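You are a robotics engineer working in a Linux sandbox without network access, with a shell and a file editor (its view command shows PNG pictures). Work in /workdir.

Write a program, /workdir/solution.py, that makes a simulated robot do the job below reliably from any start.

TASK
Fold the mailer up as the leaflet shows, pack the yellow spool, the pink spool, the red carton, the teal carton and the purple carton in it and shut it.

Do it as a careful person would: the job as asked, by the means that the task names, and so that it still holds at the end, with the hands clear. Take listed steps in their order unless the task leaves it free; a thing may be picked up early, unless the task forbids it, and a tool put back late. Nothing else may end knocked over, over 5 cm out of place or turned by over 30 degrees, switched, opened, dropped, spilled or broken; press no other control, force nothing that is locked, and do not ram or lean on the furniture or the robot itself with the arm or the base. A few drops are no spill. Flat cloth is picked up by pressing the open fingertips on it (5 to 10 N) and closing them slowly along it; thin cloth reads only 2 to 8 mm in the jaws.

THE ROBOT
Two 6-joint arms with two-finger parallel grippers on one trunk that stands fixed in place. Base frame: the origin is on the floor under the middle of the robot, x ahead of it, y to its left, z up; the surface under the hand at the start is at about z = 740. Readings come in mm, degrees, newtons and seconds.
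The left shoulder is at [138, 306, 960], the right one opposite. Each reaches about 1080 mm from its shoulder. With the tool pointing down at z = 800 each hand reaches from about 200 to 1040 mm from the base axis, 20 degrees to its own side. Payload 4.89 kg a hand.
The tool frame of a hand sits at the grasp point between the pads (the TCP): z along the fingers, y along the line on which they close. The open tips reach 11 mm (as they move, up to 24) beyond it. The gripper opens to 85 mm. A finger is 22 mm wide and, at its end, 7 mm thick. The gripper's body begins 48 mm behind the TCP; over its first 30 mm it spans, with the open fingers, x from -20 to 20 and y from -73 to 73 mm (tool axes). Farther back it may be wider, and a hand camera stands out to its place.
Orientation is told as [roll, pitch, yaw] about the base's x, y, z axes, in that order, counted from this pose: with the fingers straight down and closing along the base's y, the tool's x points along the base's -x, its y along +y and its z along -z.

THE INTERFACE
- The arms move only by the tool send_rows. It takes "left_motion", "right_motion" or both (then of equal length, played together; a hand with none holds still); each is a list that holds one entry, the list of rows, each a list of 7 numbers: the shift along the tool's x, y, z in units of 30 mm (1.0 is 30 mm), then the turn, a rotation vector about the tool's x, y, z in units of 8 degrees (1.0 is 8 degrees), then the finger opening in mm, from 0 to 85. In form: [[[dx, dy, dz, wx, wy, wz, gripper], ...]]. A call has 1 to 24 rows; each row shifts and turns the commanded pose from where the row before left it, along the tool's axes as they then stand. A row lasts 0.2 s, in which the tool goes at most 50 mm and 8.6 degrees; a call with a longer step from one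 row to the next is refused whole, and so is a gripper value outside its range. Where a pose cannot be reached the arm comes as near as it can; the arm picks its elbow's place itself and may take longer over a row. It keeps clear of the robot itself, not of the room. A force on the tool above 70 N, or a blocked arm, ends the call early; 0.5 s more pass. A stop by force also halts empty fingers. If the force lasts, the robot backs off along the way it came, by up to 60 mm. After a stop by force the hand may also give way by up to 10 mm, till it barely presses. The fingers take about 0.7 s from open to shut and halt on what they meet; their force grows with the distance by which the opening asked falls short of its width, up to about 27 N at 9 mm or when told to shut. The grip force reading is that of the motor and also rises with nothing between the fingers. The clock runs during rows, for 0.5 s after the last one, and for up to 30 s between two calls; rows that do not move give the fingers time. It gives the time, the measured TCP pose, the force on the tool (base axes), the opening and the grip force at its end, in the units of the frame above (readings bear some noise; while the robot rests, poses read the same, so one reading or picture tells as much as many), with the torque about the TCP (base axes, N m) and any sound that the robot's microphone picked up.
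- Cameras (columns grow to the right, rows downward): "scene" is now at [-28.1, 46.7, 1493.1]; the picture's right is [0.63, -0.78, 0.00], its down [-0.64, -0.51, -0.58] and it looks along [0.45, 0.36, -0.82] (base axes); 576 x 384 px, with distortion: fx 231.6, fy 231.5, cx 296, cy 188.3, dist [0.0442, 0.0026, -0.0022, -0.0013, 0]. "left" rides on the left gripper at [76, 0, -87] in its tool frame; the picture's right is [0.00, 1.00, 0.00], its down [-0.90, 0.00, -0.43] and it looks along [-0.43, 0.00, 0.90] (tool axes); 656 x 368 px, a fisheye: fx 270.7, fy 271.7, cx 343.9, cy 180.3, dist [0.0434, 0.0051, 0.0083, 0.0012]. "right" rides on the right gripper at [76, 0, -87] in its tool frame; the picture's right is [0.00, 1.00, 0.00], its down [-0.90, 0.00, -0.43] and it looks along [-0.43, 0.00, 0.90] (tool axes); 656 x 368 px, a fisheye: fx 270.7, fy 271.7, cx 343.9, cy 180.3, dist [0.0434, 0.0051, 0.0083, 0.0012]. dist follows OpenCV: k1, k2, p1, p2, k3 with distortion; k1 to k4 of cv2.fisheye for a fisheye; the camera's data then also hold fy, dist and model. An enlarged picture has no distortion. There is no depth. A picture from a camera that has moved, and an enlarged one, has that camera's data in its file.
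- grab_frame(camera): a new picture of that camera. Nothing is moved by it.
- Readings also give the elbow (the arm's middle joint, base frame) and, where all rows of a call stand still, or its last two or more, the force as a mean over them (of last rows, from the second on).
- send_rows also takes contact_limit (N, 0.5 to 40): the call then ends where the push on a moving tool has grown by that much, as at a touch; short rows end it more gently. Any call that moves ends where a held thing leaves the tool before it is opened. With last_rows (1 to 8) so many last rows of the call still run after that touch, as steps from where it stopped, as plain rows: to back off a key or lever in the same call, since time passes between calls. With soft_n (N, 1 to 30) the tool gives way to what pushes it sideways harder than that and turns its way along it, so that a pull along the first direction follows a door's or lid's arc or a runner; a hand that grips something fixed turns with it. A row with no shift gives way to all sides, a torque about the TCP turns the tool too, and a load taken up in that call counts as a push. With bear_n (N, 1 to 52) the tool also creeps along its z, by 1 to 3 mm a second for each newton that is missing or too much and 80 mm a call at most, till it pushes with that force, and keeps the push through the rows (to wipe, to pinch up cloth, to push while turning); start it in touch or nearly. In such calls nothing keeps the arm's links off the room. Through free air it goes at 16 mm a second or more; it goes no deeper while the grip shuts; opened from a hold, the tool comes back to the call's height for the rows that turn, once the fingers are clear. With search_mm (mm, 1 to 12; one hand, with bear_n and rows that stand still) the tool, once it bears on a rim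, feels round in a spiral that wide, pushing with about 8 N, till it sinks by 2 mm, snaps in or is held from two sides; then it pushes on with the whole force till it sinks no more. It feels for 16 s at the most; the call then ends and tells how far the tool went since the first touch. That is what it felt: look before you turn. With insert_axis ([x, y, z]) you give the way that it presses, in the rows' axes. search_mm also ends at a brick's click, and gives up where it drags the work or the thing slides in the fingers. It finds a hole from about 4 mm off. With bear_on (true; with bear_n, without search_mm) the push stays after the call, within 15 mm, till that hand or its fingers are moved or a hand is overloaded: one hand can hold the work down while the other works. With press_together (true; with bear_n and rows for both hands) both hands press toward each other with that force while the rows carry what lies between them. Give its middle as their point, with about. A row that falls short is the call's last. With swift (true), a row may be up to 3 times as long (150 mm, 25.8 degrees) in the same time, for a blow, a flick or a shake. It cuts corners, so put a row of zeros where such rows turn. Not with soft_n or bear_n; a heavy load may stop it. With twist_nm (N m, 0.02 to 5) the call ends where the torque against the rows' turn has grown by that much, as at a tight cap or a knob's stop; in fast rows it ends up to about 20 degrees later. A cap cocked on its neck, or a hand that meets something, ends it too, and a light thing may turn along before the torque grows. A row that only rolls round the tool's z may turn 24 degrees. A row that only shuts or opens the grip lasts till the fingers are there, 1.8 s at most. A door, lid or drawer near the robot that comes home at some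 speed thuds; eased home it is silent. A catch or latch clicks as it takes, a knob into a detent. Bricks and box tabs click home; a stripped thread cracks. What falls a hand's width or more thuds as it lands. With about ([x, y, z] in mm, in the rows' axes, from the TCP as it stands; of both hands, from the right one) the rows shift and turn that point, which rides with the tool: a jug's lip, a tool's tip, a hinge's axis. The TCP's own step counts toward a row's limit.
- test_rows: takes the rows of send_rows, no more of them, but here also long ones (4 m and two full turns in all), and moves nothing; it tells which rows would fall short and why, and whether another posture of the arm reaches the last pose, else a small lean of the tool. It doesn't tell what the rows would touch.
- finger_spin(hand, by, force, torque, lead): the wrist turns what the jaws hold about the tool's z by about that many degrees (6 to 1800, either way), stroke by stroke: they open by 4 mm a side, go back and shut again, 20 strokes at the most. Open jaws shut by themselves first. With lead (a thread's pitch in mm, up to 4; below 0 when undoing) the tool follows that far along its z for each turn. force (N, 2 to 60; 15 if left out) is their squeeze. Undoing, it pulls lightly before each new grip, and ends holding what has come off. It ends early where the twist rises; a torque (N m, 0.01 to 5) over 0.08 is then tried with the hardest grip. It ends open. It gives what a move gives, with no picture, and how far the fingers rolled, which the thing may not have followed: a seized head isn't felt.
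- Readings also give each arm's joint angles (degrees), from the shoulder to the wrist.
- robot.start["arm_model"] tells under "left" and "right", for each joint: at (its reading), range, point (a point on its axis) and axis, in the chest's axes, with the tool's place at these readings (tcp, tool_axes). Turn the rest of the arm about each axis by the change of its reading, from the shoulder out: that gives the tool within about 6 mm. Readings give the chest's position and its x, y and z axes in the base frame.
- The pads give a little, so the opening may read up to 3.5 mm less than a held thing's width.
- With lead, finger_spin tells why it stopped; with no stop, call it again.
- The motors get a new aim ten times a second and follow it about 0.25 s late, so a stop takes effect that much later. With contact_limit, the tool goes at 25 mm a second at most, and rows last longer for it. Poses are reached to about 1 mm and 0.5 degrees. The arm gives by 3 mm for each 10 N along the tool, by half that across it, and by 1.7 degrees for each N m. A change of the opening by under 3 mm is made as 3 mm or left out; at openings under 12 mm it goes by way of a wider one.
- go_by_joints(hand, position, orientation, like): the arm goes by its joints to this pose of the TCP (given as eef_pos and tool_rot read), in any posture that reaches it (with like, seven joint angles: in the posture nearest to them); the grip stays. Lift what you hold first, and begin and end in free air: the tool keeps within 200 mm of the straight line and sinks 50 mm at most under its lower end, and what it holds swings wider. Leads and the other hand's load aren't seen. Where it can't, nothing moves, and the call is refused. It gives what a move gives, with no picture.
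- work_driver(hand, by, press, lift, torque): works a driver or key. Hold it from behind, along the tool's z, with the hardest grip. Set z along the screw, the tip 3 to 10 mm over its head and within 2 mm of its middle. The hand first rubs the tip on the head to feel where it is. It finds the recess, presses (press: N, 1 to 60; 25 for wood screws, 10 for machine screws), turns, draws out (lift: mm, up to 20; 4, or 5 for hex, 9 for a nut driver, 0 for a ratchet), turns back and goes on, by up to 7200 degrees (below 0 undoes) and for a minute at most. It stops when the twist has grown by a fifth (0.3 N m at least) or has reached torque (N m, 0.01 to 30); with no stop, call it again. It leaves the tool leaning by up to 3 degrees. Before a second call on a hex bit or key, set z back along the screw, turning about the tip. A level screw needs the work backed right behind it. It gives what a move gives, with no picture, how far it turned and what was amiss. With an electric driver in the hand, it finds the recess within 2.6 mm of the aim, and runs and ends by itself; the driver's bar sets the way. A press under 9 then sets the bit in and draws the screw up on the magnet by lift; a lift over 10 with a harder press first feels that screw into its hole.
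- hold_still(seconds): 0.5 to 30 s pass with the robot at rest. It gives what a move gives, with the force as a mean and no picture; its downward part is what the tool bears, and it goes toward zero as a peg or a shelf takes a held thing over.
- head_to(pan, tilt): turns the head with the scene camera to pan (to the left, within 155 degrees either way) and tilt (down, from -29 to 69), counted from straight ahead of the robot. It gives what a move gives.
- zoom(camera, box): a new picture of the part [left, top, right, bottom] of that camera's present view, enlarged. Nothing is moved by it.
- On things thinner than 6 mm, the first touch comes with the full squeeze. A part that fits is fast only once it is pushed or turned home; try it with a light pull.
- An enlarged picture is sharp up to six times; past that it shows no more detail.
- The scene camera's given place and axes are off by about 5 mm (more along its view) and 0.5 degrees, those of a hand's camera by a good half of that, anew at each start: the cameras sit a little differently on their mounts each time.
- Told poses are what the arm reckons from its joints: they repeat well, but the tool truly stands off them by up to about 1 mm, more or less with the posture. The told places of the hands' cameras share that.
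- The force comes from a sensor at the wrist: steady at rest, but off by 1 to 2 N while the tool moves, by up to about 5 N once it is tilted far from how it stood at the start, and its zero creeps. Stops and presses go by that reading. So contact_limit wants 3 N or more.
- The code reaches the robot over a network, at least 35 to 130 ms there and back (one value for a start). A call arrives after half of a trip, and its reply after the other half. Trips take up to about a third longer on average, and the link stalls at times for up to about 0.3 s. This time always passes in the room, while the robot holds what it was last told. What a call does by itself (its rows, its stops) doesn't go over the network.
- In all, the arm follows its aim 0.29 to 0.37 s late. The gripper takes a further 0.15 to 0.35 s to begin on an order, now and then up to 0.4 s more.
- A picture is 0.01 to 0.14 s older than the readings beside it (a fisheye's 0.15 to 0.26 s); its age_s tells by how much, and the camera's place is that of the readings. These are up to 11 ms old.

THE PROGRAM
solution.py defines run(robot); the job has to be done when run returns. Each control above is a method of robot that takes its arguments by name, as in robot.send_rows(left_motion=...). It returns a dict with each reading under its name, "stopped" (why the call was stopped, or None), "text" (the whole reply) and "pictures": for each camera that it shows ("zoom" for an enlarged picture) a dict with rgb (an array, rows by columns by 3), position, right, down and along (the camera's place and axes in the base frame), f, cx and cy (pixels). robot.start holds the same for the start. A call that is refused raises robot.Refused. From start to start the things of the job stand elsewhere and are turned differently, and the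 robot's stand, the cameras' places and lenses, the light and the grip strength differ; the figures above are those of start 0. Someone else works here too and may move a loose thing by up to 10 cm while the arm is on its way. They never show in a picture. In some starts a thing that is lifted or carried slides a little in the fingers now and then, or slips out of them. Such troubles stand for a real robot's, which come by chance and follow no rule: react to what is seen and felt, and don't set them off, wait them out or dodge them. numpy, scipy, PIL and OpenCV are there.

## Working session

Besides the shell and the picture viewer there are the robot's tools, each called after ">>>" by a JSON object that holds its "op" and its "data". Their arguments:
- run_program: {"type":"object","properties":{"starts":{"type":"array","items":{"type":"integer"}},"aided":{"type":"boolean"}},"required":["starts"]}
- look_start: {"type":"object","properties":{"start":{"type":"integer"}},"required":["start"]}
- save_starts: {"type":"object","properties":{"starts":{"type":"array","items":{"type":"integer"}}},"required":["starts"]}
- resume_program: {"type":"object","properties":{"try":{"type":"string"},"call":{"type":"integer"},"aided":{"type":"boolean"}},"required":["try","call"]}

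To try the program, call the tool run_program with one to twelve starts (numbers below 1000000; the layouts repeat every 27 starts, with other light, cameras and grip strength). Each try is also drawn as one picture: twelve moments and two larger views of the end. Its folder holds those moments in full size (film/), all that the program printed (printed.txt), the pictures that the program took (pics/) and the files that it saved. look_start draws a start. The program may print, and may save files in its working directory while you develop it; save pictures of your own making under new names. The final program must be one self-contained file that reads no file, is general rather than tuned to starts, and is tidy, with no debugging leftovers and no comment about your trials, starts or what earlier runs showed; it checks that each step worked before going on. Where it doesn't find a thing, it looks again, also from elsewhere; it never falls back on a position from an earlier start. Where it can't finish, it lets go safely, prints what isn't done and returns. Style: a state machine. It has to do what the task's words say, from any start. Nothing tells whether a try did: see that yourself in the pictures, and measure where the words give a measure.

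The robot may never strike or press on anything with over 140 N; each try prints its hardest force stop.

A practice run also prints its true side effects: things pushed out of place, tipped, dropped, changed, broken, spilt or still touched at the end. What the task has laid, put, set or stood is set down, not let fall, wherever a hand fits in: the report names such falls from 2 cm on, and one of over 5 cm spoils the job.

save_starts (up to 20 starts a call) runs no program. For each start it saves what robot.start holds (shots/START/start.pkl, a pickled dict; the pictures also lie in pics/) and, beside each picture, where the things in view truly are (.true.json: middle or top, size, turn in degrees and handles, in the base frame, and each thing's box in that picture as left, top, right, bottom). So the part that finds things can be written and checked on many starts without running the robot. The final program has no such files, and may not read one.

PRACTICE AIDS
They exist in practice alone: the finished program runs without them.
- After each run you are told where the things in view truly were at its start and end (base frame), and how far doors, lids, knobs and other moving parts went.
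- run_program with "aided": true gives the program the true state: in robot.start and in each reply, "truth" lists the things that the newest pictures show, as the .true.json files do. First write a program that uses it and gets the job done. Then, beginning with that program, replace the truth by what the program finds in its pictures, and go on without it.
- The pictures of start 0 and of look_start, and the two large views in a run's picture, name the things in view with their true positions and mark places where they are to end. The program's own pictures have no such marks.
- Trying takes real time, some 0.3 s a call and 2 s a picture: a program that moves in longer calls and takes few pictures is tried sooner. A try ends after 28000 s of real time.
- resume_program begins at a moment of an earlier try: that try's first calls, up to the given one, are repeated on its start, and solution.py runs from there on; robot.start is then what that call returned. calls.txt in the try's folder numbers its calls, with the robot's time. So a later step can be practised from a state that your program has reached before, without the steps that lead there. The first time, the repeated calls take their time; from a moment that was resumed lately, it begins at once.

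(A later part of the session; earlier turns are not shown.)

```bash
cd /workdir; cat src/a_base.py src/b_arm.py src/c_view.py
```

```text
"""Folds a card mailer, packs five things into it and shuts it.

Lengths are in mm, angles in degrees, forces in N. The mailer's own frame has its origin on the bench
under the middle of the base panel, x to the mailer's right and y toward the lid.
"""
import collections
import contextlib
import enum
import itertools
import math

import cv2
import numpy as np
from scipy import ndimage
from scipy.spatial import cKDTree
from scipy.spatial.transform import Rotation

BENCH_Z = 740.0
HANDS = ("left", "right")
OTHER = {"left": "right", "right": "left"}


class Failed(Exception):
    """A step did not work."""


# ---------------------------------------------------------------- geometry

def vec(*values):
    return np.array(values, float)


X, Y, Z = np.eye(3)


def sin(angle):
    return math.sin(math.radians(angle))


def cos(angle):
    return math.cos(math.radians(angle))


def wrap(angle):
    return (angle + 180) % 360 - 180


def heading(angle):
    return vec(cos(angle), sin(angle), 0)


def azimuth(v):
    return math.degrees(math.atan2(v[1], v[0]))


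def spin(axis, angle):
    return Rotation.from_rotvec(np.radians(angle) * np.asarray(axis, float)).as_matrix()


def grid(xs, ys, z=0.0):
    gx, gy = np.meshgrid(xs, ys)
    return np.stack([gx, gy, np.full(gx.shape, z)], -1)


def from_rpy(rpy):
    return Rotation.from_euler("xyz", rpy, degrees=True).as_matrix() @ np.diag([-1.0, 1.0, -1.0])


def tool(camera, lean=0, toward=0):
    """Tool axes, fingers down: the camera's side faces one azimuth and the hand leans toward another."""
    return spin(heading(toward + 90), lean) @ from_rpy([0, 0, camera - 180])


class Frame:
    """Axes standing on the bench. With mirror=-1, x is reversed and the two hands swap their parts."""

    def __init__(self, pose=(0, 0, 0), mirror=1):
        self.origin = vec(pose[0], pose[1], BENCH_Z)
        self.axes = spin(Z, pose[2]) * vec(mirror, 1, 1)
        self.mirror = mirror
        self.left, self.right = HANDS[::mirror]

    def point(self, p):
        return self.origin + np.asarray(p, float) @ self.axes.T

    def local(self, p):
        return (np.asarray(p, float) - self.origin) @ self.axes

    def tool(self, axes):
        return self.axes @ axes * vec(1, self.mirror, 1)

    def local_tool(self, axes):
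        return self.axes.T @ axes * vec(1, self.mirror, 1)


# ---------------------------------------------------------------- the mailer

THICK = 3.0
SIDE_X, SIDE_LEN = 101.5, 48.2
EAR_Y = 68.2
WALL_Y, WALL_LEN, TOP_LEN, INNER_LEN = 71.5, 48.0, 7.0, 45.5
LID_LEN, FLAP_LEN = 133.1, 40.4
WING_X, WING_LEN = 96.8, 41.2
FLAP_Y = WALL_Y + WALL_LEN + LID_LEN
SIGN = {"left": -1, "right": 1}


def both_halves(half):
    return half + [(-x, y) for x, y in reversed(half)]


def make_panels():
    """Each panel's parent, a point on its crease, its direction away from the crease and its flat outline."""
    panels = {
        "base": (None, (0, 0), (0, 1), both_halves([(101.5, -71.5), (101.5, 71.5)])),
        "front wall": ("base", (0, -71.5), (0, -1), both_halves([(103, -120), (103, -71.5)])),
        "wall top": ("front wall", (0, -119.5), (0, -1), both_halves([(100, -126.5), (100, -119.5)])),
        "inner wall": ("wall top", (0, -126.5), (0, -1), both_halves(
            [(39, -172.3), (41, -175.3), (71, -175.3), (73, -172.3), (96, -172.3), (99, -126.5)])),
        "back wall": ("base", (0, 71.5), (0, 1), both_halves([(103, 71.5), (103, 120)])),
        "lid": ("back wall", (0, 119.5), (0, 1), both_halves([(98, 119.5), (98, 252.6)])),
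        "flap": ("lid", (0, 252.6), (0, 1), both_halves([(93, 252.6), (81, 293)])),
    }
    for side, s in SIGN.items():
        def placed(outline):
            return [(s * x, y) for x, y in outline][::s]
        panels[f"{side} side"] = ("base", (s * 101.5, 0), (s, 0), placed(
            [(101.5, -68.2), (149.7, -68.2), (149.7, 68.2), (101.5, 68.2)]))
        panels[f"{side} front ear"] = (f"{side} side", (0, -68.2), (0, -1), placed(
            [(104, -128.3), (137.8, -128.3), (147.8, -108), (147.8, -68.2), (104, -68.2)]))
        panels[f"{side} back ear"] = (f"{side} side", (0, 68.2), (0, 1), placed(
            [(104, 68.2), (147.8, 68.2), (147.8, 103.5), (138, 123.5), (104, 123.5)]))
        panels[f"{side} wing"] = ("lid", (s * 96.8, 0), (s, 0), placed(
            [(96.8, 124.8), (106, 128.7), (117, 137.3), (126, 148), (137.4, 171), (137.4, 231.3), (96.8, 246.3)]))
    return panels


PANELS = make_panels()


def panel_frames(angles):
    """The turn and shift that take each panel from the flat blank to its folded place."""
    frames = {"base": (np.eye(3), np.zeros(3))}
    for name, (parent, crease, out, _) in PANELS.items():
        if parent:
            turn, shift = frames[parent]
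            fold, pivot = spin(vec(out[1], -out[0], 0), angles.get(name, 0)), vec(*crease, THICK / 2)
            frames[name] = (turn @ fold, shift + turn @ (pivot - fold @ pivot))
    return frames


def rim(name, gap):
    """Points along a panel's flat outline, with the outline's direction at each."""
    corners = np.array([(*p, 0) for p in PANELS[name][3]], float)
    points, along = [], []
    for a, b in zip(corners, np.roll(corners, -1, 0)):
        length = np.linalg.norm(b - a)
        count = max(1, round(length / gap))
        points += [a + (b - a) * (i + 0.5) / count for i in range(count)]
        along += [(b - a) / length] * count
    return np.array(points), np.array(along)


def surface(name, gap):
    """Points on and inside a panel's flat outline."""
    corners = np.array(PANELS[name][3], np.float32)
    (x0, y0), (x1, y1) = corners.min(0), corners.max(0)
    inside = [(x, y, 0) for x in np.arange(x0 + gap, x1, gap) for y in np.arange(y0 + gap, y1, gap)
              if cv2.pointPolygonTest(corners, (x, y), False) > 0]
    return np.concatenate([rim(name, gap)[0], np.reshape(inside, (-1, 3))])


SURFACES = {name: surface(name, 14) + Z * THICK / 2 for name in PANELS}


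def card_points(angles):
    """Points all over the mailer, in its own frame."""
    return np.concatenate([SURFACES[name] @ turn.T + shift for name, (turn, shift) in panel_frames(angles).items()])


# ---------------------------------------------------------------- the arms

TIP = vec(0, 0, 23.8)
HAND_BALLS = 17
JOINT_RANGE = vec([-170, 170], [-95, 112], [2, 164], [-66, 273], [-170, 170], [-175, 175])


def shoulder(hand):
    return vec(60, -420 * SIGN[hand], 960)


def tip_depth(opening):
    """How far the fingertips reach beyond the TCP."""
    return -33.1 + math.sqrt(57.2 ** 2 - (opening / 2 - 5.5) ** 2)


def dot(a, b):
    return (a * b).sum(-1)


def solve_arm(hand, tcp, axes):
    """Joint angles, spare reach and the points of the links, for any number of poses."""
    flip = vec(1, -SIGN[hand], 1)
    tcp, x, z = tcp * flip, axes[..., 0] * flip, axes[..., 2] * flip
    root, wrist3 = shoulder("left"), tcp - 242 * z
    d = wrist3 - root
    q1 = -np.arctan2(d[..., 1], d[..., 0]) - np.arcsin(np.minimum(134 / np.hypot(d[..., 0], d[..., 1]), 1))
    ahead = np.stack([np.cos(q1), -np.sin(q1), 0 * q1], -1)
    across = np.stack([np.sin(q1), np.cos(q1), 0 * q1], -1)
    link = np.cross(z, across)
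    link /= np.linalg.norm(link, axis=-1, keepdims=True)
    wrist2 = wrist3 - 100 * link
    u, v = dot(wrist2 - root, ahead), wrist2[..., 2] - root[2]
    q3 = np.arccos(np.clip((u * u + v * v - 425 ** 2 - 392 ** 2) / (2 * 425 * 392), -1, 1))
    q2 = np.arctan2(u, v) - np.arctan2(392 * np.sin(q3), 425 + 392 * np.cos(q3))
    q4 = q2 + q3 + np.pi / 2 - np.arctan2(dot(link, ahead), link[..., 2])
    q5 = np.arccos(-dot(z, across))
    q6 = np.arctan2(dot(np.cross(link, x), z), -dot(link, x))
    elbow = root + 425 * (ahead * np.sin(q2)[..., None] + Z * np.cos(q2)[..., None])
    points = (wrist3, wrist2, wrist2 + 127 * across, elbow - 7 * across, elbow - 138 * across, root - 138 * across)
    return np.degrees(np.stack([q1, q2, q3, q4, q5, q6], -1)), 817 - np.hypot(u, v), [p * flip for p in points]


def hand_balls(opening):
    """Spheres (x, y, z, radius) that fill the hand, in the tool's frame."""
    tip, knuckle = tip_depth(opening), 60 + 14 * opening / 85
    finger = [(opening / 2 + 4, tip - 11, 12), (opening / 2 + 7, tip - 32, 15),
              (knuckle * 0.4 + opening * 0.32, tip - 55, 17), (knuckle - 19, tip - 84 + opening / 4, 20),
              (20, -90, 27)]
    body = [(0, 0, -65, 24), (0, 0, -118, 42), (0, 0, -155, 42), (0, 0, -195, 42),
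            (80, 0, -102, 30), (45, 0, -120, 22), (-38, 0, -105, 28)]
    return np.array([(0, s * y, z, r) for y, z, r in finger for s in (1, -1)] + body)


def arm_balls(hand, tcp, axes, opening):
    """Joint angles, spare reach and the spheres that fill hand and arm."""
    joints, spare, (wrist3, wrist2, wrist1, elbow2, elbow1, top) = solve_arm(hand, tcp, axes)
    own = hand_balls(opening)
    centres, radii = [tcp[..., None, :] + own[:, :3] @ np.swapaxes(axes, -1, -2)], [own[:, 3]]
    for a, b, places, radius in ((tcp, wrist3, (1, 1.12), 44), (wrist3, wrist2, (0.5, 1, 1.15), 44),
                                 (wrist2, wrist1, (-0.15, 0.5, 1, 1.12), 44),
                                 (wrist1, elbow2, np.linspace(0.12, 1, 7), 50),
                                 (elbow1, top, np.linspace(0, 1, 7), 65)):
        t = np.array(places)[:, None]
        centres.append(a[..., None, :] * (1 - t) + b[..., None, :] * t)
        radii.append(np.full(len(t), radius))
    centres = np.concatenate(centres, -2)
    radii = np.broadcast_to(np.concatenate(radii)[:, None], centres.shape[:-1] + (1,))
    return joints, spare, np.concatenate([centres, radii], -1)


def ball_gap(a, b):
    apart = np.linalg.norm(a[..., :, None, :3] - b[..., None, :, :3], axis=-1)
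    return (apart - a[..., :, None, 3] - b[..., None, :, 3]).min((-1, -2))


def joint_room(joints):
    return np.minimum(joints - JOINT_RANGE[:, 0], JOINT_RANGE[:, 1] - joints).min(-1)


# ---------------------------------------------------------------- pictures

class View:
    """One picture with its camera, and a mask of the pixels that the robot does not hide."""

    def __init__(self, picture, camera, mount, readings, errors):
        self.camera, self.mount, self.errors, self.lens = camera, mount, errors, picture
        self.rgb = np.asarray(picture["rgb"], np.float32)
        self.told_position = np.array(picture["position"], float)
        self.told_axes = np.array([picture[k] for k in ("right", "down", "along")], float)
        self.white = np.ones(3)
        self.clear = np.ones(self.rgb.shape[:2], np.uint8)
        for hand in HANDS:
            self.hide(hand, readings)

    def placement(self):
        error = self.errors[self.camera]
        turn = spin(self.mount @ error[3:], 1)
        return self.told_position + self.mount @ error[:3], self.told_axes @ turn.T

    def project(self, points):
        position, axes = self.placement()
        x, y, z = np.moveaxis((points - position) @ axes.T, -1, 0)
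        lens, k = self.lens, self.lens.get("dist")
        if lens.get("model") == "fisheye":
            r = np.hypot(x, y) + 1e-9
            t = np.minimum(np.arctan2(r, z), 1.5)
            scale = t * np.polyval([*k[::-1], 1], t * t) / r
            u, v = x * scale, y * scale
        else:
            u, v = np.clip(np.stack([x, y]) / np.maximum(z, 1e-3), -3, 3)
            if k is not None:
                r2 = u * u + v * v
                scale = 1 + r2 * (k[0] + r2 * (k[1] + r2 * k[4]))
                u, v = (u * scale + 2 * k[2] * u * v + k[3] * (r2 + 2 * u * u),
                        v * scale + 2 * k[3] * u * v + k[2] * (r2 + 2 * v * v))
        return np.stack([u * lens["f"] + lens["cx"], v * lens.get("fy", lens["f"]) + lens["cy"]], -1)

    def hide(self, hand, readings):
        tcp, axes = vec(*readings[f"{hand}_eef_pos"]), from_rpy(readings[f"{hand}_tool_rot"])
        opening = float(np.clip(readings[f"{hand}_gripper_width"], 0, 85))
        balls = arm_balls(hand, tcp, axes, opening)[2]
        if hand == self.camera:
            balls = balls[:11]
            centre = (round(self.lens["cx"]), round(self.lens["cy"]))
            self.clear &= cv2.circle(np.zeros_like(self.clear), centre, round(self.lens["f"] * 1.15), 1, -1)
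        position, looking = self.placement()
        ring = np.linspace(0, 2 * np.pi, 12, endpoint=False)[:, None]
        for *centre, radius in balls:
            ray = centre - position
            if ray @ looking[2] > 0.2 * np.linalg.norm(ray):
                a = np.cross(ray, looking[0])
                b = np.cross(ray, a)
                circle = np.cos(ring) * a / np.linalg.norm(a) + np.sin(ring) * b / np.linalg.norm(b)
                outline = self.project(centre + circle * (radius * 1.2 + 2))
                cv2.fillPoly(self.clear, [np.round(outline).astype(np.int32)], 0)

    def sample(self, image, pixels):
        flat = pixels.reshape(-1, pixels.shape[-2], 2).astype(np.float32)
        values = cv2.remap(image, flat[..., 0], flat[..., 1], cv2.INTER_LINEAR)
        return values.reshape(pixels.shape[:-1] + image.shape[2:])

    def seen(self, pixels):
        return self.sample(self.clear.astype(np.float32), pixels) > 0.99

    def balance(self, points):
        """Takes the colour of the bench, which most of these points show, as grey."""
        pixels = self.project(points)
        colours = self.sample(self.rgb, pixels)[self.seen(pixels)]
        grey = colours[np.ptp(colours, axis=1) < 0.25 * colours.max(1)]
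        if len(grey) > 20:
            self.white = np.median(grey, 0)

    def colours(self):
        """The picture in units of the bench's grey."""
        return cv2.GaussianBlur(self.rgb, (0, 0), 0.6) / self.white.astype(np.float32)


def brownness(colours):
    """About 1 on the card, in light or shade, and 0 on the bench."""
    r, b = colours[..., 0], colours[..., 2]
    return (r - b) / (r + b + 0.15) / 0.28


def is_card(colours):
    r, g, b = np.moveaxis(colours, -1, 0)
    return (brownness(colours) > 0.45) & (g - b > 0.3 * (r - b)) & (g - b < 0.8 * (r - b))
```

```bash
cd /workdir; cat src/d_fit.py src/e_find.py src/f_plan.py
```

```text
# ---------------------------------------------------------------- fitting the mailer to pictures

RIMS = {name: rim(name, 5) for name in PANELS}


def place_panels(pose, angles):
    frame = Frame(pose)
    return {name: (frame.axes @ turn, frame.point(shift)) for name, (turn, shift) in panel_frames(angles).items()}


def draw_panel(view, image, name, turn, shift):
    corners = np.array([(*p, 0) for p in PANELS[name][3]], float)
    outline = np.concatenate([np.linspace(a, b, 5)[:-1] for a, b in zip(corners, np.roll(corners, -1, 0))])
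    for height in (0, THICK / 2, THICK):
        pixels = view.project((outline + Z * height) @ turn.T + shift)
        cv2.fillPoly(image, [np.round(pixels * 8).astype(np.int32)], 1, shift=3)


def facing_rim(view, name, turn, shift):
    """The rim of the panel's face toward the camera: flat points, pixels, outward normals, pixels per mm."""
    points, along = RIMS[name]
    upper = (view.placement()[0] - shift) @ turn[:, 2] > THICK / 2
    points = points + Z * THICK * upper
    placed = points @ turn.T + shift
    pixels = view.project(placed)
    tangent = view.project(placed + along @ turn.T) - pixels
    normal = tangent[:, ::-1] * (1, -1) / (np.linalg.norm(tangent, axis=1, keepdims=True) + 1e-9)
    scale = view.lens["f"] / np.linalg.norm(placed - view.placement()[0], axis=1)
    return points, pixels, normal * (-1 if upper else 1), scale


def match_outline(view, pose, angles, reach):
    """Pairs points on the model's outline with the card's edge in the picture, up to reach mm away."""
    panels, colours, shape = place_panels(pose, angles), view.colours(), silhouette(view, pose, angles)
    matches, expected = [], 0
    for name, placing in panels.items():
        points, pixels, normal, scale = facing_rim(view, name, *placing)
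        step = np.maximum(scale * 0.5, 0.55)[:, None]
        offsets = np.arange(-2 * reach - 5, 2 * reach + 6) * step
        line = pixels[:, None] + normal[:, None] * offsets[..., None]
        mid, near = 2 * reach + 5, min(2 * reach + 4, 9)
        usable = ((view.sample(shape, line[:, mid + near:]) < 0.1).all(1)
                  & view.seen(line[:, mid - near:mid + near + 1]).all(1))
        expected += usable.sum()
        profile = view.sample(colours, line)
        warmth, brown = profile[..., 0] - profile[..., 2], brownness(profile)
        drop = warmth[:, 2:-6] + warmth[:, 3:-5] - warmth[:, 5:-3] - warmth[:, 6:-2]
        fair = is_card(profile[:, :-8]) & (brown[:, 8:] < 0.8 * brown[:, :-8]) & view.seen(line[:, 8:])
        rows, best = np.arange(len(points)), (drop * fair)[:, 1:-1].argmax(1) + 1
        a, b, c = (drop[rows, best + i] for i in (-1, 0, 1))
        good = usable & fair[rows, best] & (b > 0.08) & (b >= a) & (b >= c)
        offset = (best + 4 - mid + 0.5 * (a - c) / np.minimum(a - 2 * b + c, -1e-6))[:, None] * step
        if good.any():
            matches.append((view, name, points[good], (pixels + normal * offset)[good],
                            (normal / np.maximum(scale, 0.7)[:, None])[good]))
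    return matches, expected


def misfit(matches, pose, angles):
    panels = place_panels(pose, angles)
    return np.concatenate([dot(view.project(points @ panels[name][0].T + panels[name][1]) - found, normal)
                           for view, name, points, found, normal in matches])


def fit_mailer(views, pose, angles, loose=(), cameras=(), reaches=(10, 4, 2)):
    """Refines the pose, the loose creases and the errors of the named cameras.

    Returns the pose, the angles and the share of the outline in view that lies on an edge of card.
    """
    errors = views[0].errors
    values = np.concatenate([pose, [angles[name] for name in loose], *(errors[c] for c in cameras)])
    spread = np.concatenate([[30, 30, 10], [6] * len(loose), *([3, 3, 3, 0.3, 0.3, 0.3] for _ in cameras)])
    prior = np.concatenate([values[:3 + len(loose)], np.zeros(6 * len(cameras))])

    def unpack(v):
        for camera, error in zip(cameras, v[3 + len(loose):].reshape(-1, 6)):
            errors[camera] = error
        return v[:3], {**angles, **dict(zip(loose, v[3:]))}

    for reach in reaches:
        found = [match_outline(view, *unpack(values), reach) for view in views]
        matches = [m for some, _ in found for m in some]
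        if sum(len(m[2]) for m in matches) < 15:
            return pose, angles, 0.0
        for _ in range(4):
            r = misfit(matches, *unpack(values))
            nudges = np.diag(spread * 0.01)
            slope = np.stack([misfit(matches, *unpack(values + n)) - r for n in nudges], 1) / (spread * 0.01)
            weight = 0.5 / (1 + (r / (0.25 * reach)) ** 2)
            normal = slope.T @ (slope * weight[:, None]) + np.diag(spread ** -2.0)
            values = values - np.linalg.solve(normal, slope.T @ (weight * r) + (values - prior) / spread ** 2)
    pose, angles = unpack(values)
    return pose, angles, (abs(misfit(matches, pose, angles)) < 0.75 * reaches[-1]).sum() / sum(count for _, count in found)


def silhouette(view, pose, angles):
    shape = np.zeros(view.clear.shape, np.uint8)
    for name, placing in place_panels(pose, angles).items():
        draw_panel(view, shape, name, *placing)
    return shape.astype(np.float32)


def likeliest(views, pose, shapes):
    """Of several sets of crease angles, the one that covers most card and least else. The first wins a near tie."""
    scores = np.zeros(len(shapes))
    for view in views:
        votes = np.where(is_card(view.colours()), 1, -1) * view.clear
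        area = (np.linalg.norm(view.placement()[0] - Frame(pose).origin) / view.lens["f"]) ** 2
        scores += [(silhouette(view, pose, angles) * votes).sum() * area for angles in shapes]
    scores[0] += 150 * len(views)
    return shapes[scores.argmax()]


# ---------------------------------------------------------------- finding things

MAP_CELL = 4
MAP = grid(np.arange(100, 1300, MAP_CELL), np.arange(-900, 1000, MAP_CELL), BENCH_Z)
SURROUNDINGS = grid(range(-260, 260, 10), range(-190, 330, 10))
ITEM_HEIGHT = 17
ITEMS = {  # length, width, range of hue
    "yellow spool": (50, 50, (42, 70)),
    "pink spool": (50, 50, (-40, -7)),
    "red carton": (52, 36, (-7, 17)),
    "teal carton": (52, 36, (160, 205)),
    "purple carton": (75, 32, (245, 295)),
}


def stamp(shapes, cell, radius):
    """Draws outlines, given in mm around the middle, into a square image."""
    n = int(radius / cell)
    image = np.zeros((2 * n + 1, 2 * n + 1), np.float32)
    for outline in shapes:
        cv2.fillPoly(image, [np.round((outline[:, :2] / cell + n) * 8).astype(np.int32)], 1, shift=3)
    return image


def best_place(score, kernel):
    total = cv2.filter2D(score.astype(np.float32), -1, kernel, borderType=cv2.BORDER_CONSTANT)
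    index = np.unravel_index(total.argmax(), total.shape)
    return total[index], index


def outlines(pose, angles):
    """The corners of each panel, in the base frame."""
    return [np.array([(*p, THICK / 2) for p in PANELS[name][3]]) @ turn.T + shift
            for name, (turn, shift) in place_panels(pose, angles).items()]


def search_mailer(view, angles, near, yaws):
    """Looks for the mailer all over the map. Returns its pose and how well that fits, up to 1."""
    pixels, eye = view.project(MAP), view.placement()[0]
    score = np.where(is_card(view.sample(view.colours(), pixels)), 1, -1) * view.seen(pixels)
    guesses = []
    for yaw in yaws:
        cast = [eye + (corners - eye) * (eye[2] - BENCH_Z) / (eye[2] - corners[:, 2:]) - (*near[:2], 0)
                for corners in outlines((*near[:2], yaw), angles)]
        total, index = best_place(score, stamp(cast, MAP_CELL, 400))
        guesses.append((total, vec(*MAP[index][:2], yaw)))
    guesses.sort(key=lambda guess: -guess[0])
    best = guesses[0][1]
    fits = []
    for guess in [best] + [pose for _, pose in guesses if abs(wrap(pose[2] - best[2])) > 150][:1]:
        view.balance(Frame(guess).point(SURROUNDINGS))
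        fits.append(fit_mailer([view], guess, angles, reaches=(14, 8, 5)))
    pose, _, share = max(fits, key=lambda fit: fit[2])
    return pose, share


def item_outline(name, yaw):
    length, width, _ = ITEMS[name]
    if length == width:
        return np.array([heading(a) * length / 2 for a in range(0, 360, 20)])
    return vec([1, 1, 0], [-1, 1, 0], [-1, -1, 0], [1, -1, 0]) * (length / 2, width / 2, 0) @ spin(Z, yaw).T


def has_hue(colours, name, tint=0.11):
    hue, saturation, value = np.moveaxis(cv2.cvtColor(colours, cv2.COLOR_RGB2HSV), -1, 0)
    low, high = ITEMS[name][2]
    return ((hue - low) % 360 < high - low) & (saturation > 0.12) & (saturation * value > tint)


def fit_item(view, name, near, floor=0.0, span=70):
    """Fits a thing's silhouette to the picture. Returns its pose and how well it fits, up to 1."""
    top = vec(*near[:2], BENCH_Z + floor + ITEM_HEIGHT)
    points = top + grid(range(-span, span + 1), range(-span, span + 1))
    pixels = view.project(points)
    colours, seen = view.sample(view.colours(), pixels), view.seen(pixels)
    own = has_hue(colours, name)
    light = colours.max(-1)
    ground = np.maximum(ndimage.grey_opening(light, (55, 55)), np.percentile(light, 35))
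    pale = (light > 1.22 * ground + 0.05) & ~is_card(colours)
    score = np.where(own, 1, np.where(pale, 0.6, -0.8)) * seen
    eye = view.placement()[0] - top
    shrink = eye[2] / (eye[2] + ITEM_HEIGHT)
    best = None
    for yaw in range(0, 180, 180 if ITEMS[name][0] == ITEMS[name][1] else 4):
        outline = item_outline(name, yaw)
        both = np.concatenate([outline, eye + (outline - eye) * shrink])[:, :2].astype(np.float32)
        kernel = stamp([cv2.convexHull(both)[:, 0]], 1, 68)
        total, index = best_place(score, cv2.GaussianBlur(kernel, (0, 0), 2))
        if best is None or total > best[0]:
            best = total, index, yaw, kernel
    total, index, yaw, kernel = best
    impulse = np.zeros(score.shape, np.float32)
    impulse[index] = 1
    inside = cv2.filter2D(impulse, -1, kernel[::-1, ::-1].copy(), borderType=cv2.BORDER_CONSTANT) > 0.5
    around = ndimage.binary_dilation(inside, iterations=12) & ~ndimage.binary_dilation(inside, iterations=4)
    spill = ((own | pale) & seen)[around].mean()
    tinted = min(1, (has_hue(colours, name, 0.08) & seen)[inside].mean() / 0.15)
    return vec(*points[index][:2], yaw), (total / kernel.sum() - spill) * tinted


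def find_item(view, name, allowed):
    """The best match for a thing among the map's allowed cells: its pose and how well it fits."""
    pixels = view.project(MAP + Z * ITEM_HEIGHT)
    own = has_hue(view.sample(view.colours(), pixels), name, 0.08) & view.seen(pixels) & allowed
    amount = cv2.blur(own.astype(np.float32), (13, 13))
    fits = [(None, 0.0)]
    for _ in range(4):
        index = np.unravel_index(amount.argmax(), amount.shape)
        if amount[index] < 0.04:
            break
        fits.append(fit_item(view, name, MAP[index]))
        cv2.circle(amount, (int(index[1]), int(index[0])), 14, 0, -1)
    return max(fits, key=lambda fit: fit[1])


def edge_strength(view, brightness, lines, normal):
    """The typical rise in brightness across each line of points, toward the normal."""
    near, far = view.project(lines - normal * 4), view.project(lines + normal * 4)
    seen = view.seen(near) & view.seen(far)
    rise = np.clip(view.sample(brightness, far) - view.sample(brightness, near), -0.3, 0.3)
    return (rise * seen).sum(-1) / (seen.sum(-1) + 0.3 * seen.shape[-1])


def find_bench(view, pose):
    """A frame at the bench's front right corner (x to the right, y to the wall), and the bench's depth."""
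    middle = Frame(pose).point((0, 60, 0))
    brightness = np.log(view.colours()[..., 2] + np.float32(0.1))

    def strongest(yaw, across, along, turned=False):
        axes = spin(Z, yaw)[:, [1, 0, 2] if turned else [0, 1, 2]]
        rises = edge_strength(view, brightness, middle + grid(along, across) @ axes.T, axes[:, 1])
        return rises.max(), across[rises.argmax()]

    lengthwise, outward = np.arange(-250, 350, 8), np.arange(120, 560, 2)
    yaw = max(np.arange(-170, -10, 1.0), key=lambda a: strongest(a, outward, lengthwise)[0])
    yaw = max(yaw + np.arange(-1, 1.1, 0.25), key=lambda a: strongest(a, outward, lengthwise)[0])
    back = strongest(yaw, outward, lengthwise)[1]
    right = strongest(yaw, np.arange(200, 700, 2), np.arange(back - 550, back - 20, 5), turned=True)[1]
    front = strongest(yaw, np.arange(back - 900, back - 450, 2), np.arange(right - 600, right, 5))[1]
    return Frame((*(middle + spin(Z, yaw) @ (right, front, 0))[:2], yaw)), back - front


def map_mask(shapes):
    """The map's cells inside these outlines."""
    mask = np.zeros(MAP.shape[:2], np.uint8)
    for outline in shapes:
        cells = (outline[:, :2] - MAP[0, 0, :2]) / MAP_CELL
        cv2.fillPoly(mask, [np.round(cells * 8).astype(np.int32)], 1, shift=3)
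    return mask > 0


def distance_map(mask):
    """Each cell's distance from the nearest cell of the mask."""
    return ndimage.distance_transform_edt(~mask) * MAP_CELL if mask.any() else np.full(mask.shape, 1e3)


def on_map(values, points):
    cells = np.round((points[..., :2] - MAP[0, 0, :2]) / MAP_CELL).astype(int)
    return values[np.clip(cells[..., 1], 0, MAP.shape[0] - 1), np.clip(cells[..., 0], 0, MAP.shape[1] - 1)]


def footprint(name, pose):
    return vec(*pose[:2], BENCH_Z) + item_outline(name, pose[2])


class Room:
    """The bench, the wall behind it and whatever stands on it that is no part of the job."""

    def __init__(self, bench, depth):
        self.bench, self.depth = bench, depth
        self.top = self.inset(MAP) > 0
        self.bare = np.zeros(MAP.shape[:2], bool)
        self.tall = self.low = np.full(MAP.shape[:2], 1e3)

    def inset(self, points):
        """How far points lie inside the bench's edges."""
        x, y, _ = np.moveaxis(self.bench.local(points), -1, 0)
        return np.minimum(np.minimum(-x, y), self.depth - y)

    def learn(self, views, known):
        """Whatever is not known and no picture shows as bare bench is an obstacle; the large ones count as tall."""
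        self.bare |= distance_map(map_mask(known)) < 22
        for view in views:
            pixels = view.project(MAP)
            colours = view.sample(view.colours(), pixels)
            light = colours.max(-1)
            self.bare |= view.seen(pixels) & (np.ptp(colours, axis=-1) < 0.14 * light) & (abs(light - 0.85) < 0.4)
        taken = ndimage.binary_opening(~self.bare & (self.inset(MAP) > 16), iterations=1)
        labels, count = ndimage.label(ndimage.binary_closing(taken, iterations=2))
        areas = np.bincount(labels.ravel(), minlength=count + 1) * MAP_CELL ** 2
        self.tall = distance_map(ndimage.binary_fill_holes((labels > 0) & (areas[labels] > 9000)))
        self.low = np.minimum(self.tall, distance_map((labels > 0) & (areas[labels] > 250)))

    def clearance(self, balls):
        """The least distance of an arm's spheres from the wall, the obstacles and the robot's trunk."""
        centres, height = balls[..., :3], balls[..., 2] - BENCH_Z
        distances = (self.depth - 25 - self.bench.local(centres)[..., 1],
                     np.hypot(on_map(self.tall, centres), np.maximum(height - 270, 0)),
                     np.hypot(on_map(self.low, centres), np.maximum(height - 35, 0)),
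                     np.hypot(np.maximum(centres[..., 0] - 150, 0), np.maximum(height - 65, 0)))
        return (np.min(distances, 0) - balls[..., 3])[..., :-7].min(-1)


# ---------------------------------------------------------------- choosing where to work

UPRIGHT, SIDEWAYS, BACKWARD = tool(-90), tool(0), tool(90)
HOLD_BESIDE, HOLD_BEHIND, HOLD_BEFORE = tool(-90, 15, 180), tool(120, 28, 110), tool(-110, 25, -110)
HOLD_CORNER, STRADDLE, TUCK = tool(180, 22, 200), tool(180, 18, 180), tool(180, 30, -90)
POSTURES = {  # the left hand's and the right hand's fingertips at the outermost moments of each part of the job
    "sides": [(((-45, 0, 3), HOLD_BESIDE), (p, UPRIGHT)) for p in ((165, 0, 0), (145, -95, 24), (145, 95, 24))]
    + [(((-40, 200, 3), HOLD_BESIDE), ((155, 200, 0), UPRIGHT))],
    "front": [(((10, 20, 3), HOLD_BEHIND), ((25, -190, 0), SIDEWAYS)),
              (((10, 20, 3), HOLD_BEHIND), ((25, -50, 50), tool(0, 14, 0))),
              (((-60, -61, 14), STRADDLE), ((25, -50, 50), tool(0, 14, 0)))],
    "flap": [(((0, 160, 3), HOLD_BEFORE), ((0, 312, 0), SIDEWAYS))],
    "back": [(((-93, -68, 53), HOLD_CORNER), ((40, 53, 189), tool(0, 42, -90))),
             (((-93, -68, 53), HOLD_CORNER), ((40, 252, 10), SIDEWAYS))],
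    "lid": [(((-93, -68, 53), HOLD_CORNER), ((-20, 262, 55), BACKWARD)),
            (((-93, -68, 53), HOLD_CORNER), ((-20, 30, 70), BACKWARD)),
            (((-20, -62, 70), TUCK), ((-20, 30, 70), BACKWARD))],
}
FINGER_SPOTS = vec([168, 0, 0], [-168, 0, 0], [157, 200, 0], [-157, 200, 0], [25, -192, 0], [-25, -192, 0],
                   [0, 312, 0])
OUTLINE = np.concatenate([rim(name, 30)[0] for name in PANELS])
BLANK = cKDTree(card_points({})[:, :2])
WORK_AREA = cKDTree(np.concatenate([BLANK.data] + [FINGER_SPOTS[:, :2] + heading(a)[:2] * 15 for a in range(0, 360, 60)]))
MIDDLE = vec(0, 60, 0)
EASY = 18
PUSH_SPOTS = {"inner wall": (0, -149), "flap": (0, 272), "base": (0, 0), "lid": (0, 190),
              **{f"{side} {part}": (s * x, y) for side, s in SIGN.items()
                 for part, x, y in (("side", 126, 0), ("front ear", 126, -96), ("back ear", 126, 95), ("wing", 117, 200))}}


def turns_of(poses):
    return Rotation.from_euler("z", poses[:, 2:], degrees=True).as_matrix()


def to_base(poses, points):
    """Points of the mailer's frame, in the base frame, for each of many poses."""
    return points @ turns_of(poses).transpose(0, 2, 1) + np.c_[poses[:, :2], np.full(len(poses), BENCH_Z)][:, None]


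def distance_from(area, poses, points):
    """How far each point on the bench lies from an area of the mailer's frame, for each of many poses."""
    return area.query((points[:, :2] - poses[:, None, :2]) @ turns_of(poses)[:, :2, :2])[0]


def arm_ease(room, hand, tip, axes, opening=0):
    """How comfortably the arm takes these poses (about mm, below 0 if it cannot), and its spheres."""
    joints, spare, balls = arm_balls(hand, tip - axes @ TIP, axes, opening)
    return np.minimum(np.minimum(spare - 8, joint_room(joints) * 2 - 6), room.clearance(balls)), balls


def arms_apart(left, right):
    """The room between the two arms' wrists and forearms."""
    return ball_gap(left[..., HAND_BALLS:-7, :], right[..., HAND_BALLS:-7, :]) + 10


def posture_ease(room, poses, part, mirror):
    own, turns = Frame(mirror=mirror), turns_of(poses)
    eases = []
    for pair in POSTURES[part]:
        arms = [arm_ease(room, hand, to_base(poses, own.axes[None] @ tip)[:, 0], turns @ own.tool(axes))
                for hand, (tip, axes) in zip((own.left, own.right), pair)]
        eases += [arms[0][0], arms[1][0], arms_apart(arms[0][1], arms[1][1])]
    return np.min(eases, 0)


def better_mirror(room, pose, part):
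    return max((1, -1), key=lambda mirror: min(posture_ease(room, pose[None], part, mirror)[0], EASY))


def standing_ease(room, poses):
    """How much room the blank has from obstacles, the wall, the robot's trunk and the bench's edges."""
    outline = to_base(poses, OUTLINE)
    return np.min([on_map(room.low, outline).min(1) - 5, outline[..., 0].min(1) - 160,
                   room.depth - room.bench.local(outline)[..., 1].max(1) - 10,
                   room.inset(to_base(poses, MIDDLE[None])[:, 0]) - 110], 0)


def work_ease(room, poses, parts):
    """How much room the named parts of the job have at each pose."""
    eases = [standing_ease(room, poses), room.inset(to_base(poses, FINGER_SPOTS)).min(1) - 3]
    for part in parts:
        either = [posture_ease(room, poses, part, mirror) for mirror in (1, -1)]
        eases.append(np.min(either, 0) if part == "sides" else np.max(either, 0))
    return np.min(eases, 0)


def slide_route(start, goal, turn, bulge):
    """Poses on the way from one pose to another; the blank's middle bows out by a vector."""
    a, b = (Frame(pose).point(MIDDLE) for pose in (start, goal))
    t = np.linspace(0, 1, 2 + int(max(np.linalg.norm(b - a) + 2 * np.linalg.norm(bulge), abs(turn) * 4) / 25))[:, None]
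    poses = np.c_[(a + (b - a) * t + bulge * np.sin(np.pi * t))[:, :2], start[2] + turn * t]
    poses[:, :2] -= (turns_of(poses) @ MIDDLE)[:, :2]
    return poses


def item_room(route, points):
    """How far points on the bench stay from the blank on its route and from the work at the route's end."""
    return np.minimum(distance_from(BLANK, route, points).min(0) - 5 * (len(route) > 1),
                      distance_from(WORK_AREA, route[-1:], points)[0])


def in_the_way(route, items):
    return [name for name, pose in items.items() if item_room(route, footprint(name, pose)).min() < 8]


def work_places(room):
    """Poses all over the bench at which the whole job can be done, and their ease."""
    spots = room.bench.point(grid(np.arange(-640, -150, 20), np.arange(130, 380, 20)).reshape(-1, 3))
    poses = np.array([(*spot[:2], yaw) for spot in spots for yaw in range(-160, -45, 8)])
    poses = poses[work_ease(room, poses, ()) > 0]
    ease = np.concatenate([work_ease(room, some, POSTURES) for some in np.array_split(poses, len(poses) // 200 + 1)])
    return poses[ease > 0], ease[ease > 0]


def plan_slide(room, places, pose, items, parts):
    """The cheapest route to a pose with room to work; it has only the present pose if the mailer can stay."""
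    def cramp(ease):
        return np.maximum(EASY - ease, 0) * 0.7 + np.maximum(8 - ease, 0) * 3

    shifted = pose + grid(range(-100, 101, 25), range(-100, 101, 25)).reshape(-1, 3)
    poses, ease = np.concatenate([places[0], shifted]), np.concatenate([places[1], work_ease(room, shifted, parts)])
    turns = wrap(poses[:, 2] - pose[2])
    costs = 4 + np.linalg.norm(poses[:, :2] - pose[:2], axis=1) / 50 + abs(turns) / 12 + cramp(ease)
    best = pose[None]
    least = cramp(work_ease(room, best, parts)[0]) + 4 * len(in_the_way(best, items))
    needed = min(3, standing_ease(room, best)[0] - 3)
    for i in np.argsort(costs)[:150]:
        for turn, bulge in itertools.product([turns[i]] + [turns[i] - 360 * np.sign(turns[i])] * int(abs(turns[i]) > 110),
                                             [(0, 0, 0), (70, 0, 0), (0, -60, 0), (70, -60, 0), (140, -40, 0)]):
            cost = costs[i] + abs(turn - turns[i]) / 100 + np.linalg.norm(bulge) / 50
            if cost < least:
                route = slide_route(pose, poses[i], turn, room.bench.axes @ bulge)
                cost += 4 * len(in_the_way(route, items))
                if cost < least and standing_ease(room, route).min() > needed:
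                    best, least = route, cost
    return best


def plan_push(room, route, flat):
    """Where the fingertips press to slide the blank along the first part of a route.

    Returns the poses of that part and, for each hand that helps, its spot and tool axes in the mailer's frame.
    """
    for count in range(min(len(route), 10), 1, -1):
        part, options = route[:count], {hand: [] for hand in HANDS}
        for hand, name, camera in itertools.product(HANDS, flat, range(-180, 180, 45)):
            spot = vec(*PUSH_SPOTS[name], 0)
            tips, axes = to_base(part, spot[None])[:, 0], turns_of(part) @ tool(camera)
            ease, balls = arm_ease(room, hand, tips, axes)
            wrist = solve_arm(hand, tips, axes)[0][:, 5]
            ease = min(ease.min(), room.inset(tips).min() - 15, 30) - 5 * (name in ("base", "lid"))
            if ease > 3 and abs(wrist).max() < 130:
                options[hand].append((ease - abs(wrist).max() / 20, spot, tool(camera), balls[::3]))
        pairs = [(min(a[0], b[0]) + min(np.linalg.norm(a[1] - b[1]), 320) / 10, a, b)
                 for a, b in itertools.product(*options.values()) if np.linalg.norm(a[1] - b[1]) > 185]
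        for _, a, b in sorted(pairs, key=lambda pair: -pair[0]):
            if ball_gap(a[3], b[3]).min() > 15:
                return part, {"left": a[1:3], "right": b[1:3]}
    middles = to_base(route, MIDDLE[None])[:, 0] - Frame(route[0]).point(MIDDLE)
    part = (route[0] + middles * (1, 1, 0))[:max(2, len(route) // 2)]
    options = [(arm_ease(room, hand, to_base(part, MIDDLE[None] / 2)[:, 0], turns_of(part) @ tool(camera))[0].min(),
                hand, camera) for hand in HANDS for camera in range(-180, 180, 45)]
    _, hand, camera = max(options)
    return part, {hand: (MIDDLE / 2, tool(camera))}
```

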